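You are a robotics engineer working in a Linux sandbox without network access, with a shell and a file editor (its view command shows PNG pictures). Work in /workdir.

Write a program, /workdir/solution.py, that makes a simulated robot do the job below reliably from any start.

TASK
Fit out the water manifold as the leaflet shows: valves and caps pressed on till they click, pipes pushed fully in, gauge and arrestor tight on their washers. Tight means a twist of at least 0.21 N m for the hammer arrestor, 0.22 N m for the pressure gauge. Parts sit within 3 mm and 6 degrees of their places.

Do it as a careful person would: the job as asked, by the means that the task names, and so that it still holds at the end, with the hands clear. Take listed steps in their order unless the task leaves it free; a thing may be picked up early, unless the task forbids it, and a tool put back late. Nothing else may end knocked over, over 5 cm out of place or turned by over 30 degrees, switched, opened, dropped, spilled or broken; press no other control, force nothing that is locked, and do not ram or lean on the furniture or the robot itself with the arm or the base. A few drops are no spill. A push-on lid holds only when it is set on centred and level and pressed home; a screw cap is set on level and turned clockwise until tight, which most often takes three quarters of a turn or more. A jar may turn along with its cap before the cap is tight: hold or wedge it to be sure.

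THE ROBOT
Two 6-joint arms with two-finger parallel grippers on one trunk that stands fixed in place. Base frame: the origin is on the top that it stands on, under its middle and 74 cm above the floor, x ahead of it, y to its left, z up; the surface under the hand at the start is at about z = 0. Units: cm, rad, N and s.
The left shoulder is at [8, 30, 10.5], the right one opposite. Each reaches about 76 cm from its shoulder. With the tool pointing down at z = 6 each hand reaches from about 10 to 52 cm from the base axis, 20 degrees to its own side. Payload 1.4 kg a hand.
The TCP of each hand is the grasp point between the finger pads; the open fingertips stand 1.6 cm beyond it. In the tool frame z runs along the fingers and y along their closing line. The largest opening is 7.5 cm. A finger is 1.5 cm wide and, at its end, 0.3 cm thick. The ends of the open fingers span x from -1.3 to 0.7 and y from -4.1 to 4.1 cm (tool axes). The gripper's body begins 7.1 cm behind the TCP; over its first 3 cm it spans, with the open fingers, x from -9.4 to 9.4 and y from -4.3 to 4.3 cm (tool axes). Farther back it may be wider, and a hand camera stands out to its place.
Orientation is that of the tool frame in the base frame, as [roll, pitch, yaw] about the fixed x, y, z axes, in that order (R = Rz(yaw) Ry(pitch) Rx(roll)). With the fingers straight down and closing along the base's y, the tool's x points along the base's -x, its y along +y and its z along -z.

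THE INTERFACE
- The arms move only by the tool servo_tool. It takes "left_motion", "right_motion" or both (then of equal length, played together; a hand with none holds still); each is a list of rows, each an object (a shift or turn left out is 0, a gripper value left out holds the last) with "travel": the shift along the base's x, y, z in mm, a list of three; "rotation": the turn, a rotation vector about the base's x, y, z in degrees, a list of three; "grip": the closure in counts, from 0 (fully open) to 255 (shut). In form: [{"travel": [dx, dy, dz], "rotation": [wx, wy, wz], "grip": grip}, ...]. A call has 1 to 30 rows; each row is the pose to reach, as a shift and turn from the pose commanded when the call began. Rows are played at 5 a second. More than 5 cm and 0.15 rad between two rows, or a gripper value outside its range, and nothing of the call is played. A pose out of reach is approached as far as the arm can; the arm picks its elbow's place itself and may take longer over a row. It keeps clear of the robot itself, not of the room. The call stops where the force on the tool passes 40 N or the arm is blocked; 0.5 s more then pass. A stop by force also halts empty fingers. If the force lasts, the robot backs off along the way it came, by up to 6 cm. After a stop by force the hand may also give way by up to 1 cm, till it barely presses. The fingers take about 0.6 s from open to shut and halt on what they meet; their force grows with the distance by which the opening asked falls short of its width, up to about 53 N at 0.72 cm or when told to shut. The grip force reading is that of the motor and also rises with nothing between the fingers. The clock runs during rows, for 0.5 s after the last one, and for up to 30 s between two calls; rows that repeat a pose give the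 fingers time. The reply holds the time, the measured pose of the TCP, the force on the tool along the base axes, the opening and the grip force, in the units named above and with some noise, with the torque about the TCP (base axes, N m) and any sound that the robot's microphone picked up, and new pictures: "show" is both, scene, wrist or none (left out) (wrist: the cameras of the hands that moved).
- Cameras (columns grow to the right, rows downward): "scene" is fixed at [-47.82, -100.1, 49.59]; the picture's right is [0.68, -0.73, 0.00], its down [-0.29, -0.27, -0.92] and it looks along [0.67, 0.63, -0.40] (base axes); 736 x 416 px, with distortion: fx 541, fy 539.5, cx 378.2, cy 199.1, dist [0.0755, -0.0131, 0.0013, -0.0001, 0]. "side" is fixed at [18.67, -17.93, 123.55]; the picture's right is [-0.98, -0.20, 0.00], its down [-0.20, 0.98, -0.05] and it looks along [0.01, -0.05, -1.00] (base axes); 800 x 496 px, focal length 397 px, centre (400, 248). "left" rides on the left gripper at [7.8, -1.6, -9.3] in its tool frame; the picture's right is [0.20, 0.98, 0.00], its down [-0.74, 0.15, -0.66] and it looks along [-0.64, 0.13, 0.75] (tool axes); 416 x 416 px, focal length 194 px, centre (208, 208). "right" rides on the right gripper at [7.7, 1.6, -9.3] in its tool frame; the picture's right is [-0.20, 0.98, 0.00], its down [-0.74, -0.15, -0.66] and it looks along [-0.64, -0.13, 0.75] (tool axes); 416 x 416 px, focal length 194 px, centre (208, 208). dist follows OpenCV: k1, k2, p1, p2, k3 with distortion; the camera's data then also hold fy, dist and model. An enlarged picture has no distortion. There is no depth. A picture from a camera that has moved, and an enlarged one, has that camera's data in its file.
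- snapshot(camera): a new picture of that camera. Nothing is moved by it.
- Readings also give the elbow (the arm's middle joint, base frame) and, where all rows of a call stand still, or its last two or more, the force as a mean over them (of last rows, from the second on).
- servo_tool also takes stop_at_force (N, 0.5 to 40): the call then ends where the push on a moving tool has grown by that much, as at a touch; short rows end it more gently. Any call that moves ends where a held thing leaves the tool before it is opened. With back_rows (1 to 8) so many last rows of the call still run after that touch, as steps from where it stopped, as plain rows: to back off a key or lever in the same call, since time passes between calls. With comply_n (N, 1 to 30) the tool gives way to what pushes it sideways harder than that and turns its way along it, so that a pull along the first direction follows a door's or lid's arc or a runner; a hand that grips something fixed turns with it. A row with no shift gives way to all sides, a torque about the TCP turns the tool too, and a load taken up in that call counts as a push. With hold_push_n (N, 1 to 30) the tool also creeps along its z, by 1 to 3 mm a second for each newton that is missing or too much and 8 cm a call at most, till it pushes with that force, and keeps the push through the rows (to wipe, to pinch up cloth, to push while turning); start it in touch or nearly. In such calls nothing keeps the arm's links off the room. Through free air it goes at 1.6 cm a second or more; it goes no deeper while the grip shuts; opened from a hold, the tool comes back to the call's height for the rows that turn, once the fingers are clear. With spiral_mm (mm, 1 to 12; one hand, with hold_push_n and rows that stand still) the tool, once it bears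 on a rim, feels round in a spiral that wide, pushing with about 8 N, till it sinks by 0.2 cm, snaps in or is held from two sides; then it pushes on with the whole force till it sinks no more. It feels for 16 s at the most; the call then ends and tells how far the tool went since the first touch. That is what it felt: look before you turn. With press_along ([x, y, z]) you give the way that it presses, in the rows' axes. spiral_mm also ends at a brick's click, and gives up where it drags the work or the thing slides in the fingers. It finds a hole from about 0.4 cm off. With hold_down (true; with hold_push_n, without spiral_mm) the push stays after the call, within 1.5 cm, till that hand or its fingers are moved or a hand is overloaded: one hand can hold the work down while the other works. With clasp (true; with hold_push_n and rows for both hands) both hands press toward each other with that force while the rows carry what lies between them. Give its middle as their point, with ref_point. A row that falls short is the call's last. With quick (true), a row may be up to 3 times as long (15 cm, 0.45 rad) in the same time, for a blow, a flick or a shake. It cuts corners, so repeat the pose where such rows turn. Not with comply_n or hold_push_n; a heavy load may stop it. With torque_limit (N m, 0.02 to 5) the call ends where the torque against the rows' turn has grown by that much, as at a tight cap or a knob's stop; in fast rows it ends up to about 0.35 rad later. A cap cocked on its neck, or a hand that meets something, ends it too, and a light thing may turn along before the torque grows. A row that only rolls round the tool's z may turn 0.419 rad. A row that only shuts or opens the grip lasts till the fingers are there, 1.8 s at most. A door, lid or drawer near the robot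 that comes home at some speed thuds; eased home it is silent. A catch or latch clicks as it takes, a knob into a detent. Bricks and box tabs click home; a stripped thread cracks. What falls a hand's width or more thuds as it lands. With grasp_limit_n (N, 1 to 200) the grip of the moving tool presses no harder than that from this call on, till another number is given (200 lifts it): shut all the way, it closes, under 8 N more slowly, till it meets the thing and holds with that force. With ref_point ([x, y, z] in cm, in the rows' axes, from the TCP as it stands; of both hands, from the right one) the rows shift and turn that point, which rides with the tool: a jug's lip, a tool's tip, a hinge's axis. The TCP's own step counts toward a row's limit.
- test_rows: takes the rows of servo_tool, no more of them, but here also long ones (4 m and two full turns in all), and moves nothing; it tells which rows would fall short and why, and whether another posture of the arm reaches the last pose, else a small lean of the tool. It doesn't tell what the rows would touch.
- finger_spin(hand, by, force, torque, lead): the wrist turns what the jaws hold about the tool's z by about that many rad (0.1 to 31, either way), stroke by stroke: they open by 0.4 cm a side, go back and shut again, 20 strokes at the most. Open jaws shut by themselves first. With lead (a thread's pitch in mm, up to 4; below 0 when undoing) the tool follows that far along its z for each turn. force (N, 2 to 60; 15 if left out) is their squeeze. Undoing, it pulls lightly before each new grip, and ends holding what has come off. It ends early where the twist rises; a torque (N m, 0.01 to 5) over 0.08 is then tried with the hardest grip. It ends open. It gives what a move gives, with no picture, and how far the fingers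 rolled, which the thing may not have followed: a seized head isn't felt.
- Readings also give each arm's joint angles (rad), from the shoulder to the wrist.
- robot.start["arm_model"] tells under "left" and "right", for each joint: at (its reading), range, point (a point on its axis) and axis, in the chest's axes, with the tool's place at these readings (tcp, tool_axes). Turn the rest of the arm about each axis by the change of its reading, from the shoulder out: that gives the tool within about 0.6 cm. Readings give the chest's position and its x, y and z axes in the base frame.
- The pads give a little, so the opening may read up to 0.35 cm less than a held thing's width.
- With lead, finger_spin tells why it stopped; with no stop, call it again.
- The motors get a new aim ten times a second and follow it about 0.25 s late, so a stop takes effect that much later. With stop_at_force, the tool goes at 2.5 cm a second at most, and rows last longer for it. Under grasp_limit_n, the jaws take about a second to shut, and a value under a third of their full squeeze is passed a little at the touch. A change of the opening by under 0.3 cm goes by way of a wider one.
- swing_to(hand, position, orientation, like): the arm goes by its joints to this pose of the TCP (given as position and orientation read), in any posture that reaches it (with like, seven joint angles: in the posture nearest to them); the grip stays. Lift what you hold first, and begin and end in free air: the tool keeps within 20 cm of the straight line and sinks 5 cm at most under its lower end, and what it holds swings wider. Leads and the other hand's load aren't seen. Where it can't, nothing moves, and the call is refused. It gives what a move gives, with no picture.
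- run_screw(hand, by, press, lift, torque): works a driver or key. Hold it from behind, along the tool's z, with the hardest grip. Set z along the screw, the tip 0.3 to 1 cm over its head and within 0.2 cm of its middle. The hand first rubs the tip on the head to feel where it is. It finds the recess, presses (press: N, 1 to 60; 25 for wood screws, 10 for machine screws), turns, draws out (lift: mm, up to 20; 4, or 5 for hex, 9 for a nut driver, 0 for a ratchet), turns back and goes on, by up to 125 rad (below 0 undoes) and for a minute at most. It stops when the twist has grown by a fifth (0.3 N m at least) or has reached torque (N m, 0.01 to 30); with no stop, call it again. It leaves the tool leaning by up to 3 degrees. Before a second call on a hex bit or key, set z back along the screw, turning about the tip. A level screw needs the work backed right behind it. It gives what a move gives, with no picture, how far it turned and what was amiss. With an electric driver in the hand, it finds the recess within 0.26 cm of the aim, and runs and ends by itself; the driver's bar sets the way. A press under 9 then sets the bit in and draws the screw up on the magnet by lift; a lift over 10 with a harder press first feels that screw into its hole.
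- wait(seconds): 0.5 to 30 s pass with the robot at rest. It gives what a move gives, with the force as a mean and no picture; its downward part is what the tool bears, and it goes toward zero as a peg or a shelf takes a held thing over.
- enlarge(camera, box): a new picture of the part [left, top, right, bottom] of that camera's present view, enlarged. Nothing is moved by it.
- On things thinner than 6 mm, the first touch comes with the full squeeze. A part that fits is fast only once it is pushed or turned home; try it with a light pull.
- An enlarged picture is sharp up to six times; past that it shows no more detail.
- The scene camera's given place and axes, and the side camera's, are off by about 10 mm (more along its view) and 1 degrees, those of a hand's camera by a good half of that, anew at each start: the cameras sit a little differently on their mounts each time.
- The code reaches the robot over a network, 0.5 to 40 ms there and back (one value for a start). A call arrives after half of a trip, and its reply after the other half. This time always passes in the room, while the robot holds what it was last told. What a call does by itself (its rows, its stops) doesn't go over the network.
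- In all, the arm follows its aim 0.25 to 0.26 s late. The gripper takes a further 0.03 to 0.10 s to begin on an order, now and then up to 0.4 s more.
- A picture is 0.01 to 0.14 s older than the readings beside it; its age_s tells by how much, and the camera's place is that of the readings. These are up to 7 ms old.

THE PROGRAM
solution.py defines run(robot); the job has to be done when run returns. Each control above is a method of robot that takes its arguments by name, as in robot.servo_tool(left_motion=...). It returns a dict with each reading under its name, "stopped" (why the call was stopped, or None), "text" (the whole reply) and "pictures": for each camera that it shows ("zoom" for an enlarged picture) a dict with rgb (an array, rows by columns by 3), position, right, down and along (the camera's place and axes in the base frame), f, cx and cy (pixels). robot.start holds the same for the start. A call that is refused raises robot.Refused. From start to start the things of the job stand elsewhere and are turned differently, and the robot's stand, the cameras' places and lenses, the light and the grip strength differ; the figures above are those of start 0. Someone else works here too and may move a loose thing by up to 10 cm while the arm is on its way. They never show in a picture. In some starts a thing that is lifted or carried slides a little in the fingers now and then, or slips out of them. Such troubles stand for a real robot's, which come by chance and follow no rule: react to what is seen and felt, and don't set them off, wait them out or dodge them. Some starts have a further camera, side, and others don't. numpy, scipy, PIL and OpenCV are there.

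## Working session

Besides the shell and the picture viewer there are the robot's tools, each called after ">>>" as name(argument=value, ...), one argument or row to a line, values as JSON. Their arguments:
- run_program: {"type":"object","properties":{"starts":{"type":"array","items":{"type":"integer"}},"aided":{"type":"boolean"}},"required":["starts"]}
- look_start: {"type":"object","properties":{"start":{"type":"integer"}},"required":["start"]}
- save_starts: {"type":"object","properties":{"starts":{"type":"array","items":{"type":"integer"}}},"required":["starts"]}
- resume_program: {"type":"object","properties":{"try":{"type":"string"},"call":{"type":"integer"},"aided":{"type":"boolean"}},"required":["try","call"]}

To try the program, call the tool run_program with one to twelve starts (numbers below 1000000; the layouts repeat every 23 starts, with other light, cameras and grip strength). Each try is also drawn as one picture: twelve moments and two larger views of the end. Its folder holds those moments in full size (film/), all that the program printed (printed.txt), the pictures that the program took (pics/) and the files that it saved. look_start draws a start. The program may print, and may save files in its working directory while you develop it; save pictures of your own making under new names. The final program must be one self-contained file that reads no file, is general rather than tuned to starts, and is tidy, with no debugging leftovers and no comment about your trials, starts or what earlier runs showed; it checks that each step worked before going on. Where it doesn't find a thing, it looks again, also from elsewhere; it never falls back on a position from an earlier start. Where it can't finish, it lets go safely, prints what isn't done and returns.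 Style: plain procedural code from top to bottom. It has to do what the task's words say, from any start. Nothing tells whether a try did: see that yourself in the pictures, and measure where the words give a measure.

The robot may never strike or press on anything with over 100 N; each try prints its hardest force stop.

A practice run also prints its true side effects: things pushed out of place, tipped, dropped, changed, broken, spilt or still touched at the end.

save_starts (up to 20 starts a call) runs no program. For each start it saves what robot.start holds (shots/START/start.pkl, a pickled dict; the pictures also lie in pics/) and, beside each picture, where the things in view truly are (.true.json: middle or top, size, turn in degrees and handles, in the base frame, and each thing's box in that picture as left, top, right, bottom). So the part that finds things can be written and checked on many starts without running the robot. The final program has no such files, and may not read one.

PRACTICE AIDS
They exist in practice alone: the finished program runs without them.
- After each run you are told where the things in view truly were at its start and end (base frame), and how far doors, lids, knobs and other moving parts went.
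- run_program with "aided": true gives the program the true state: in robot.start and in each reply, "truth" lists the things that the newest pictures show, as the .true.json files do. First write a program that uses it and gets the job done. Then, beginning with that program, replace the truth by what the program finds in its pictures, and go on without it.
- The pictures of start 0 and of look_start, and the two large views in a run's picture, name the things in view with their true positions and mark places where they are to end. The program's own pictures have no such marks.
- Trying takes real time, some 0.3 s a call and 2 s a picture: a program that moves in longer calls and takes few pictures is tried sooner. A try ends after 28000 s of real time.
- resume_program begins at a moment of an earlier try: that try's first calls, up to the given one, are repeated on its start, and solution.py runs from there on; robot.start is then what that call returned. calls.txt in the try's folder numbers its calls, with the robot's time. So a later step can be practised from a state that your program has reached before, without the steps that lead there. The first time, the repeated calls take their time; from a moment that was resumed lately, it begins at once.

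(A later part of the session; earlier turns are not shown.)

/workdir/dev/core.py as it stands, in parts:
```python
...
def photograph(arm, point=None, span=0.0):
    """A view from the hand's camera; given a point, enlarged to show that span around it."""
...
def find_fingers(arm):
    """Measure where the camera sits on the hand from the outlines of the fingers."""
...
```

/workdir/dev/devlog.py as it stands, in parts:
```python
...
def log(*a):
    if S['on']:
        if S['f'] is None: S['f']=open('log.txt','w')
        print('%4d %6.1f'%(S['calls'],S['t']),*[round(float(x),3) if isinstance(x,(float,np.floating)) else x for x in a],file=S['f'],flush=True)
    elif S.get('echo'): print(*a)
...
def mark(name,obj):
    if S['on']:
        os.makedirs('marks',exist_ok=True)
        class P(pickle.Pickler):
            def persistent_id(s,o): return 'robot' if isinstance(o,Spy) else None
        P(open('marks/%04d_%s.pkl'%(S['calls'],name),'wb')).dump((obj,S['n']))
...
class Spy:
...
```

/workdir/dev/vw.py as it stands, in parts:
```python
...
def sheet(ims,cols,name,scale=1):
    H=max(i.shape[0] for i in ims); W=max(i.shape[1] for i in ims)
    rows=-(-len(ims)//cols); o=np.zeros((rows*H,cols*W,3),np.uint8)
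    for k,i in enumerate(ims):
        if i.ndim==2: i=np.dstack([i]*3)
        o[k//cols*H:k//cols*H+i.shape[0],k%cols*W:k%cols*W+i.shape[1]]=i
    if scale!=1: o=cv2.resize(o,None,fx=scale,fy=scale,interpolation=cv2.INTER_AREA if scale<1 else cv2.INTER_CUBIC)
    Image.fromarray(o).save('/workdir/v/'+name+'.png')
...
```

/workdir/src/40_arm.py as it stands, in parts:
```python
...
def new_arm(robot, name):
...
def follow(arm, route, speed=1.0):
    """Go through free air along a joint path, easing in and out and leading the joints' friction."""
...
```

```bash
cd /workdir; cat dev/build.py dev/devlog.py dev/ex.py dev/show.py; cat solution.py
```

```text
import glob,sys
t=''.join(open(f).read() for f in sorted(glob.glob('/workdir/src/[0-9]*.py'))).rstrip()+'\n'
open('/workdir/dev/core.py','w').write(t)
if 'final' in sys.argv:
    open('/workdir/solution.py','w').write(''.join(l for l in t.splitlines(True) if not l.rstrip().endswith('#D')))
import pickle,os,time,numpy as np,cv2
np.set_printoptions(precision=2,suppress=True,linewidth=200)
cv2.setNumThreads(1)
S={'f':None,'n':0,'t':0.0,'calls':0,'on':False}
def log(*a):
    if S['on']:
        if S['f'] is None: S['f']=open('log.txt','w')
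        print('%4d %6.1f'%(S['calls'],S['t']),*[round(float(x),3) if isinstance(x,(float,np.floating)) else x for x in a],file=S['f'],flush=True)
    elif S.get('echo'): print(*a)
def keep(view,arm,picture):
    view['id']=S['n']; S['n']+=1
    if S['on']:
        os.makedirs('views',exist_ok=True)
        pickle.dump(dict(view,arm=arm['name'],call=S['calls'],raw={k:v for k,v in picture.items() if k!='rgb'},truth=S.get('truth')),open('views/%04d.pkl'%view['id'],'wb'))
def mark(name,obj):
    if S['on']:
        os.makedirs('marks',exist_ok=True)
        class P(pickle.Pickler):
            def persistent_id(s,o): return 'robot' if isinstance(o,Spy) else None
        P(open('marks/%04d_%s.pkl'%(S['calls'],name),'wb')).dump((obj,S['n']))
def unmark(path,robot=None):
    class U(pickle.Unpickler):
        def persistent_load(s,i): return robot
    obj,S['n']=U(open(path,'rb')).load(); S['calls']=int(os.path.basename(path)[:4]); return obj
SKIP=('left_','right_','chest','time_s','right joints','left joints','stops so far')
class Spy:
    def __init__(s,robot): s.r=robot; s.start=robot.start; s.Refused=robot.Refused; S['on']=True
    def __getattr__(s,k):
        def f(**kw):
            r=getattr(s.r,k)(**kw); S['calls']+=1; S['t']=r.get('time_s',S['t'])
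            if r.get('pictures'): S['truth']=r.get('truth')
            t=[l for l in r.get('text','').split('\n') if l and not l.startswith(SKIP) and '.png' not in l]
            if t and k not in('snapshot','enlarge'): log('   >>',k,' | '.join(t)[:400])
            return r
        return f
import os; os.environ['OPENBLAS_NUM_THREADS']='1'
import sys,json,glob
from core import *
import devlog
def true_parts(s,M=at(30,-30)):
    th={}
    for c in ('side','scene','left','right'):
        for t in json.load(open(f'/workdir/shots/{s}/pics/000_{c}.true.json'))['things']: th[tuple(t['centre'])]=t
    o=[]
    for t in th.values():
        k=t['name'].split()[-1]; c=t['centre']; a=np.radians(t['yaw'])
        T=at(c[0],c[1],c[2]-t['size'][2]/2)@turn(Z,a)
        if k=='valve': T=T@at(y=1.2)
        if k=='pipe': T=at(*c)@turn(Z,a+np.pi/2)@turn(Y,np.pi/2)
        o.append(dict(kind=k,pose=inv(M)@T,colour=t['name'].split()[0]))
    return o
def setup(robot,s):
    arm=new_arm(robot,'right'); arm['stand']=inv(at(30,-30))@arm['foot']
    job=dict(arms=[arm],fixtures=[MANIFOLD],parts=true_parts(s))
    g,a={1:((17.6,-17.5),(46.6,-17.9)),2:((30.6,-58.3),(21.5,-8.0))}[s]
    job['parts']+=[dict(kind='gauge',pose=at(g[0]-30,g[1]+30)),dict(kind='arrestor',pose=at(a[0]-30,a[1]+30))]
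    extra(job)
    follow(arm,[np.array([-1.2,-.1,1.6,1.3,0,0])])
    find_fingers(arm)
    for k,(y,h,sl) in enumerate([(-10,0,.2),(10,0,.2),(12,1.5,.6),(12,-1.5,.5),(-12,1.5,.5),(-15,-1.5,.6),(-15,0,.5),(0,0,.6),(18,0,.5),(15,3,.3)]):
        face(job,arm,(0,y,4),24,sl,h); v=photograph(arm)
        if k<3:
            e=v['eye']; sc=hand_in(v)
            c=[fit([(v,'manifold',SAME,sc)],e@turn(X,a)@turn(Y,b)@inv(e),[.1]*3+[3]*3,(20,12,8,4),np.array([0,y,4.]),200) for a in (-.06,0,.06) for b in (-.06,0,.06)]
            v['eye']=inv(max(c,key=lambda c:c[1])[0])@e
        take_fix(arm,v,[],(.04,1),(12,8,5,3)); calibrate(arm)
        take_fix(arm,photograph(arm,(0,y,4),26),[],(.02,.5),(12,8,5,3,3)); calibrate(arm)
    log(arm['trim'][:6],np.degrees(arm['trim'][6:27]),arm['trim'][27:])
    return job
def extra(job):
    SHAPES['mast']=shape([rod('black',5.5,0,60)],3); SHAPES['card']=shape([block('white',(0,-25,0),(5,25,30),pose=turn(Y,.5))],3)
    job['fixtures']=[MANIFOLD,dict(kind='mast',pose=at(-30,30)),dict(kind='card',pose=at(21))]
def resume(robot,path):
    job=devlog.unmark(sorted(glob.glob(path))[-1],robot); extra(job); return job
def align(job,arm,part,goal,back,tip=(0,0,0)):
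    for k in range(4):
        if k==0: travel(job,arm,eased(arm,at(*back)@goal@inv(part['held'])))
        else: settle(arm,goal@inv(part['held']),np.array(back),apply(part['held'],tip))
        v=photograph(arm,apply(goal,tip),20); part['pose']=tool_now(arm)@part['held']
        take_fix(arm,v,screens_for(job,v)); calibrate(arm); mark("fit%04d" % v["id"], (v["eye"], 'manifold', SAME))
        check_hold(arm,photograph(arm,middle(part),span(part)))
        e=gap(goal@at(*tip),tool_now(arm)@part['held']@at(*tip)); e2=gap(goal@at(*tip),tool_in(v)@part['held']@at(*tip))
        log('ALIGN',np.degrees(e[:3]),e[3:],'direct',e2[3:])
        if k and norm(e[3:])<.1: break
def push(arm,part,goal,way,depth,forces,tip=(0,0,0)):
    way=np.array(way,float); T0=goal@inv(part['held'])
    def st(tag):
        e=gap(goal@at(*tip),tool_now(arm)@part['held']@at(*tip)); log('PUSH',tag,np.degrees(e[:3]),e[3:],'F',arm['force'],'w',arm['width'],(1000*(arm['aim']-arm['joints'])).round())
    for d in np.arange(depth-.6,-.01,-.6).tolist()+[0]:
        q=joints_for(arm,at(*(-way*d))@T0); sg=np.clip((q-joints_for(arm,at(*(-way*(d+1)))@T0))/.004,-1,1)
        play(arm,[q+arm['lag']*sg]*3); st(round(d,1))
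    for F in forces:
        fr=chain(q+arm['trim'][6:12]); B=inv(nudge(arm['stand'],arm['trim'][:6]))
        qq=q+arm['lag']*sg+torques(fr,apply(B@goal,tip),B[:3,:3]@way*F)/STIFFNESS
        play(arm,[(arm['aim']+qq)/2]+[qq]*3); st('F%d'%F)
def let_go(job,arm,part,goal,w):
    set_jaws(arm,w+1.5); arm['load']=None; part['pose']=goal; slide(arm,at(z=5.5)@tool_now(arm)); check_place(job,arm,part,[.03,.03,.2,.05,.05,.5])
def probe(arm,part,goal,way,depth,offs,tip=(0,0,0),into=1.2):
    way=np.array(way,float)
    for o in offs:
        g=at(*o)@goal; log('PROBE',o)
        settle(arm,at(*(-way*depth))@g@inv(part['held']),-1.5*way,apply(part['held'],tip),.07)
        for d in (depth-into/2,depth-into,depth-into-.5):
            slide(arm,at(*(-way*d))@g@inv(part['held']),.2); arm['doubt']=0
            e=gap(goal@at(*tip),tool_now(arm)@part['held']@at(*tip)); log('PUSH',round(d,1),np.degrees(e[:3]),e[3:],'F',arm['force'])
        slide(arm,at(*(-way*(depth+.5)))@goal@inv(part['held']),.2)
def fetch(job,arm,part,goal):
    while True:
        m=next_move(job,part,goal); log('PICK',pick_up(job,part,m)); g=m['end']
        if m['final']: return m
        travel(job,arm,eased(arm,at(z=3)@g@inv(part['held']))); slide(arm,at(z=-.1)@g@inv(part['held']),.2); let_go(job,arm,part,g,m['width'])
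import sys,os,glob,pickle; sys.path.insert(0,'/workdir/dev')
os.environ['OPENBLAS_NUM_THREADS']='1'
from core import *; from vw import sheet; import devlog
def rundir(s):
    s=str(s)
    return sorted(glob.glob('/workdir/runs/'+(s if '_' in s else '*_start'+s)))[-1]
def view(d,i): return pickle.load(open(f'{d}/views/{i:04d}.pkl','rb'))
def over(v,fits,k=2):
    im=cv2.resize(v['rgb'],None,fx=k,fy=k,interpolation=cv2.INTER_CUBIC)
    for eye,kind,pose in fits:
        w=dict(v,eye=eye)
        for u in (outline(w,kind,pose,hand_in(w),500)[1]+.5)*k-.5: cv2.circle(im,tuple(int(round(x)) for x in u),1,(0,255,0),-1)
    cv2.putText(im,str(v['id']),(5,15*k),0,.5*k,(255,255,0),k)
    return im
if __name__=='__main__':
    os.system("rm -f /workdir/v/a.png")
    d=rundir(sys.argv[1]); ims=[]
    for a in sys.argv[2:]:
        i=int(a.rstrip('r')); ims.append(over(view(d,i),[] if a[-1]=='r' else [devlog.unmark(f) for f in glob.glob(f'{d}/marks/*_fit{i:04d}*.pkl')]))
    c=min(4,len(ims)); sheet(ims,c,'a',.5 if c>2 else .75)
import sys
sys.path.insert(0,'/workdir/dev')
from ex import *
def run(robot):
    s=1 if robot.start['left_position'][2]>11.55 else 3
    arm=new_arm(robot,'right'); rng=np.random.default_rng(s); R=[]
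    follow(arm,[np.array([0,-.1,1.6,1.3,0,0])]); T0=chain(arm['aim'])[-1]
    while len(R)<500:
        if s==1:
            q=rng.uniform([-.5,-1.2,1.7,.2,-.9,-2],[.5,.4,3,1.5,.9,2]); T=chain(q)[-1]; b=moved(T,hand_balls(arm,7.5))
            if not 2<(norm(b[:,:2],axis=1)-b[:,3]).min()<10 or headroom(b)<0: continue
        else:
            q=rng.uniform([.8,-.5,1,.2,-.9,-2],[1.7,1,2.6,1.5,.9,2]); T=chain(q)[-1]; b=moved(arm['foot']@T,hand_balls(arm,7.5))
            if not 0<(norm(b[:,:2],axis=1)-b[:,3]).min()<10 or headroom(b)<0: continue
        g=gap(T0,chain(np.linspace(arm['aim'],q,4)[1:])[-1])
        r=robot.test_rows(right_motion=[{"rotation": np.degrees(step[:3]).tolist(), "travel": (10 * step[3:]).tolist()} for step in g]); R.append((q,r))
    import pickle; pickle.dump(R,open('out.pkl','wb'))
```

View /workdir/start0/pics/000_scene.png

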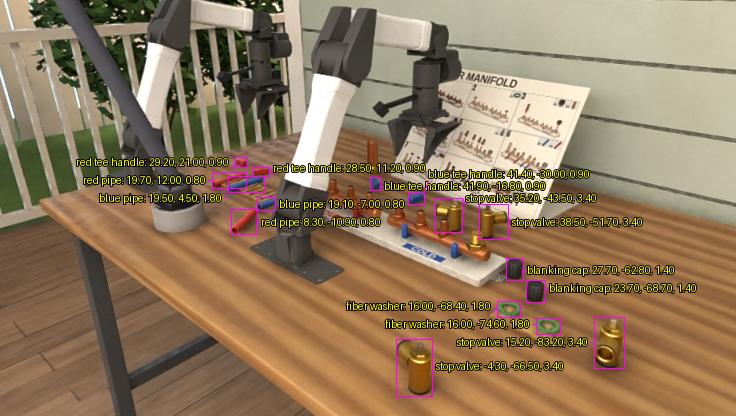

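View /workdir/start0/pics/000_side.png

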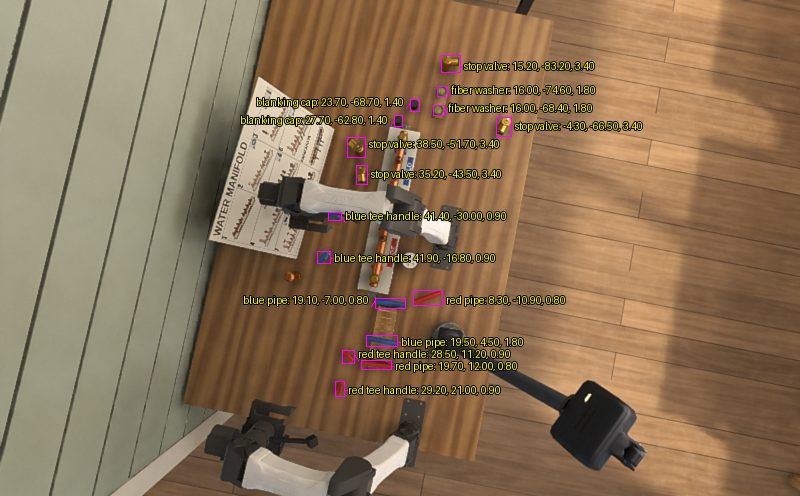

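```bash
cd /workdir; cat dev/vw.py; python - <<'E'
import sys; sys.path.insert(0,'dev')
import cv2, numpy as np
from vw import sheet
ims=[]
for s in range(12):
    im=cv2.imread(f'shots/{s}/pics/000_side.png')[:,:,::-1].copy(); cv2.putText(im,str(s),(5,40),0,1.3,(255,255,0),3); ims.append(im)
sheet(ims,3,'a',.65)
ims=[]
for s in range(12,23):
    im=cv2.imread(f'shots/{s}/pics/000_side.png')[:,:,::-1].copy(); cv2.putText(im,str(s),(5,40),0,1.3,(255,255,0),3); ims.append(im)
sheet(ims,3,'b',.65)
E
```

```text
import numpy as np, cv2, glob, pickle
from PIL import Image
def sheet(ims,cols,name,scale=1):
    H=max(i.shape[0] for i in ims); W=max(i.shape[1] for i in ims)
    rows=-(-len(ims)//cols); o=np.zeros((rows*H,cols*W,3),np.uint8)
    for k,i in enumerate(ims):
        if i.ndim==2: i=np.dstack([i]*3)
        o[k//cols*H:k//cols*H+i.shape[0],k%cols*W:k%cols*W+i.shape[1]]=i
    if scale!=1: o=cv2.resize(o,None,fx=scale,fy=scale,interpolation=cv2.INTER_AREA if scale<1 else cv2.INTER_CUBIC)
    Image.fromarray(o).save('/workdir/v/'+name+'.png')
def last(s): return sorted(glob.glob(f'/workdir/runs/*_start{s}'))[-1]
```

View /workdir/v/a.png

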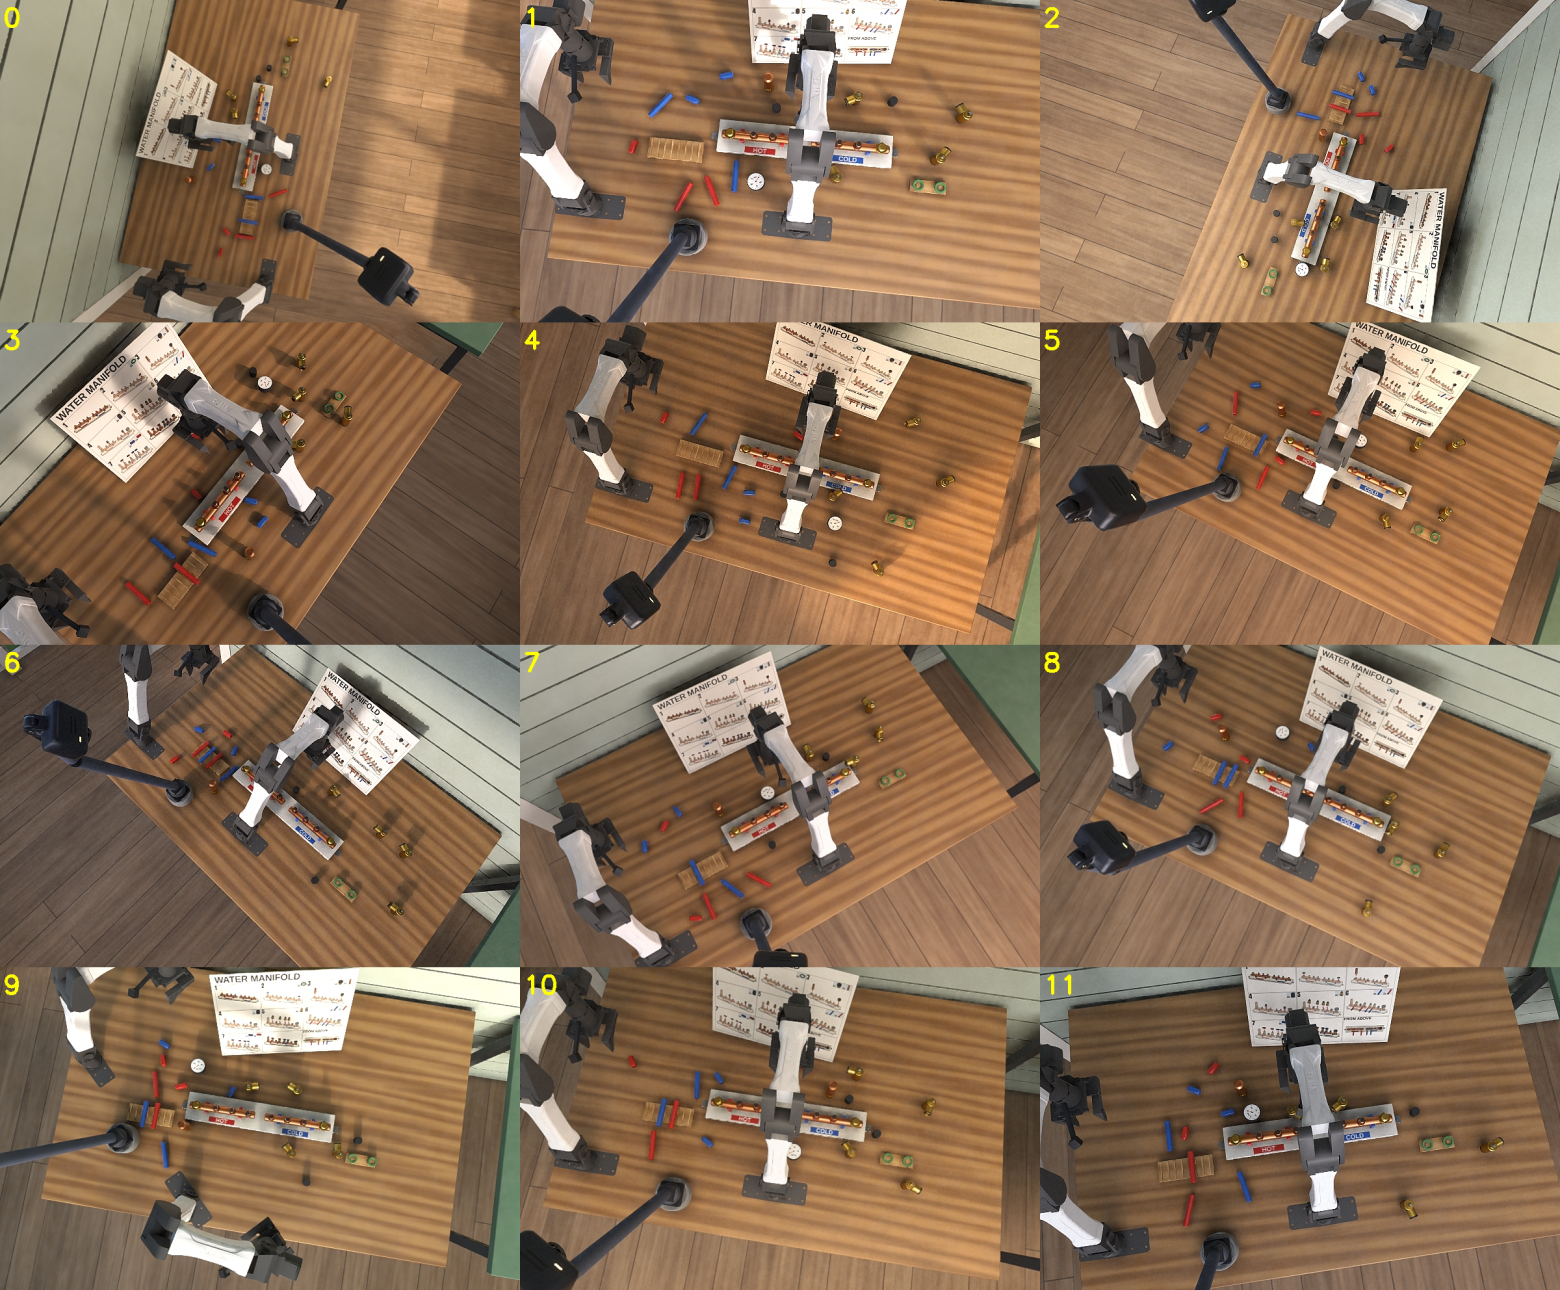

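View /workdir/v/b.png

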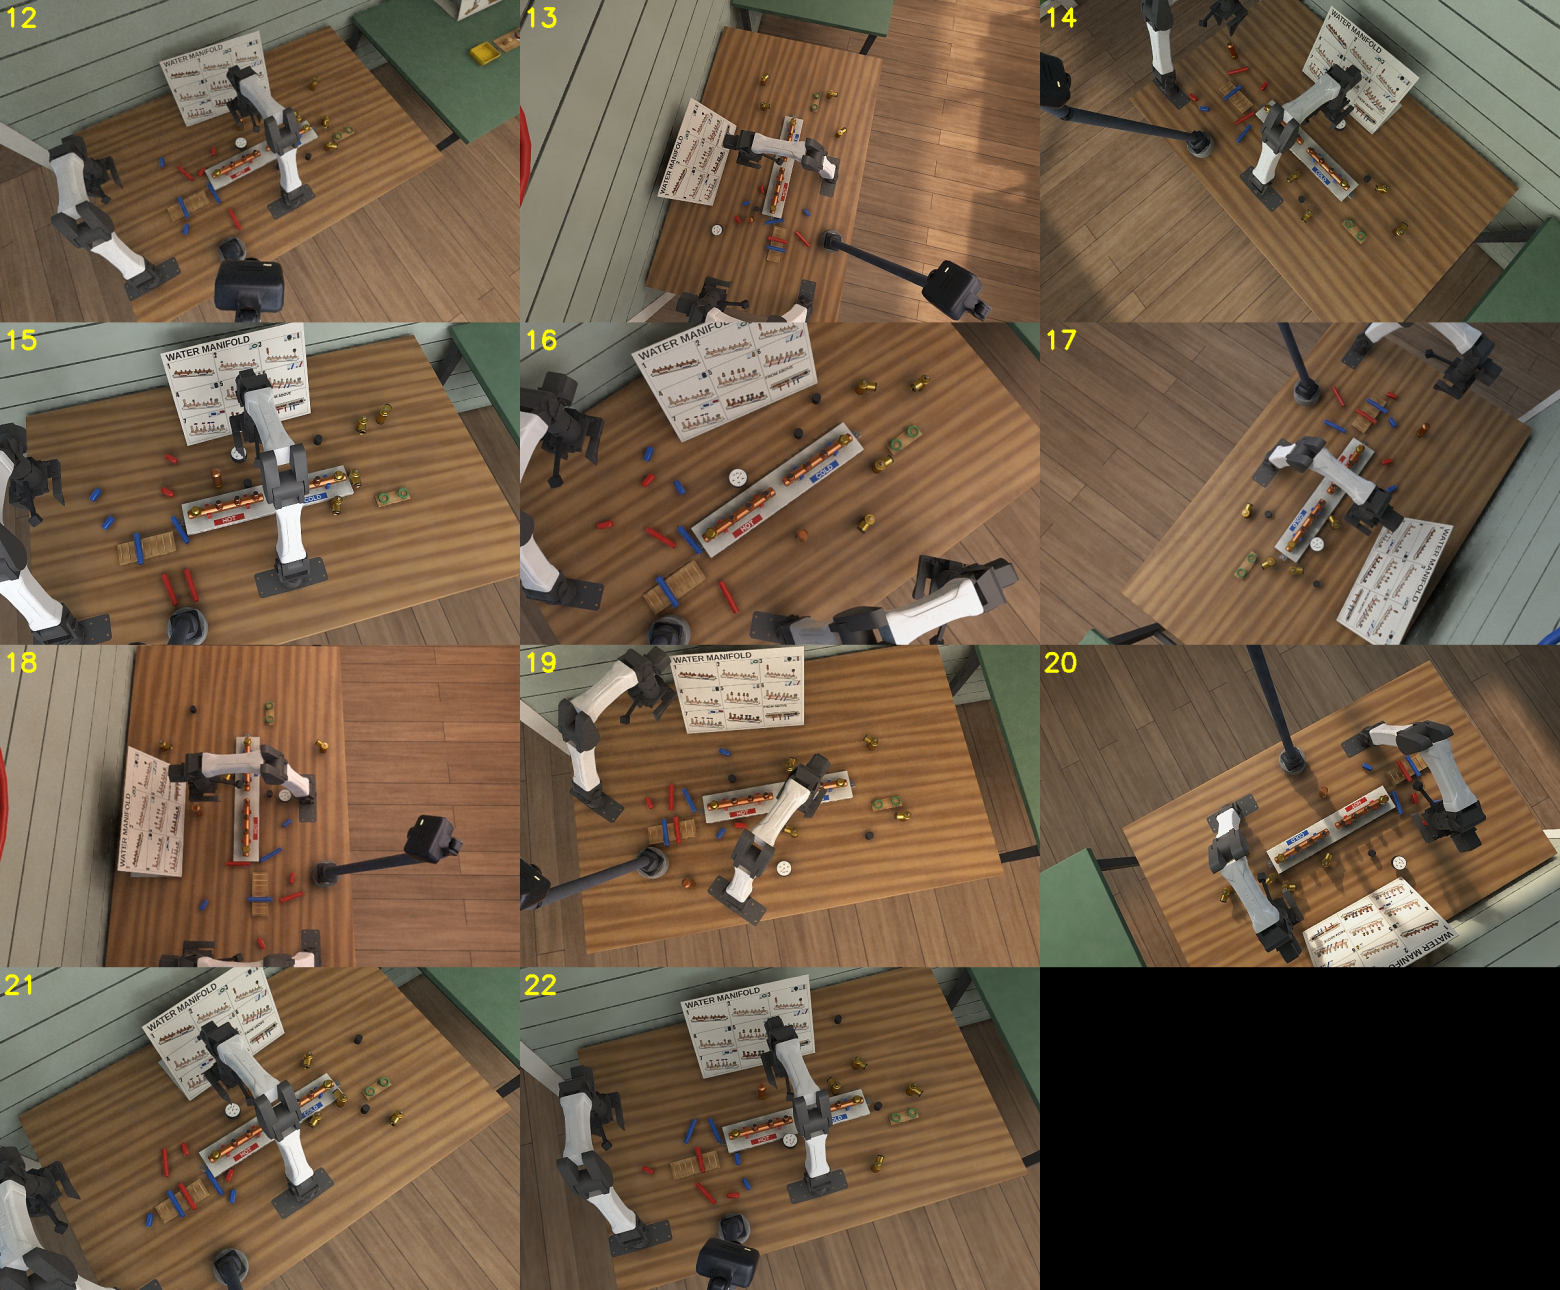

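```bash
cd /workdir; cat shots/0/pics/000_side.json; echo; python - <<'E'
import json,numpy as np
def ray(s,c,u,v,z):
    j=json.load(open(f'shots/{s}/pics/000_{c}.json'))
    d=np.array(j['along'])+np.array(j['right'])*(u-j['cx'])/j['f']+np.array(j['down'])*(v-j['cy'])/j['f']
    p=np.array(j['position']); return (p+d*(z-p[2])/d[2]).round()
print(ray(0,'scene',30,190,-66),ray(0,'scene',100,178,-66),ray(0,'scene',220,145,-66),ray(0,'scene',50,22,20),ray(0,'side',170,470,20),ray(0,'side',185,405,0),ray(0,'side',475,460,0),ray(0,'side',552,20,0))
E
cat > solution.py <<'E'
import sys
sys.path.insert(0,'/workdir/dev')
from ex import *
import pickle
def run(robot):
    robot=devlog.Spy(robot)
    arms=[new_arm(robot,n) for n in ('right','left')]
    for arm in arms:
        log(follow(arm,[np.array([0,.2,1.3,1.48,0,0]),np.array([0,-.3,1.87,1.48,0,0])]))
        find_fingers(arm)
    for arm in arms:
        s=-arm['side']
        for ring,sw in (((.05,1.26,1.48),(0,.8,1.6)),((-.3,1.87,1.48),(1.6,.8,0,-.8,-1.6)),((.05,1.26,1.48),(-1.6,-.8))):
            for a in sw:
                log(follow(arm,[np.array([s*a,*ring,0,0])])); photograph(arm)
        follow(arm,[np.array([-s*.8,-.3,1.87,1.48,0,0])])
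    mark('arms',arms)
    P=[]
    for cam in ('side','scene'):
        p=robot.snapshot(camera=cam)['pictures'][cam]; P.append(p)
        if cam=='side':
            for l in (0,200,400):
                for t in (0,124,248): P.append(robot.enlarge(camera=cam,box=[l,t,l+400,t+248])['pictures']['zoom'])
    pickle.dump(P,open('out.pkl','wb'))
E
python dev/build.py; df -h /workdir | tail -1; du -sh runs
```

```text
{"position": [18.67, -17.93, 123.55], "right": [-0.9802, -0.198, 0.0], "down": [-0.1977, 0.9788, -0.0535], "along": [0.0106, -0.0525, -0.9986], "f": 397.3, "cx": 400.0, "cy": 248.0, "age_s": 0.027}
[ 22. 229. -66.] [ 56. 219. -66.] [138. 223. -66.] [ 54. 236.  20.] [66. 43. 20.] [75. 36.  0.] [-15.  34.   0.] [ -13. -106.    0.]
/dev/vda        252G  2.4G   79G   3% /
801M	runs
```

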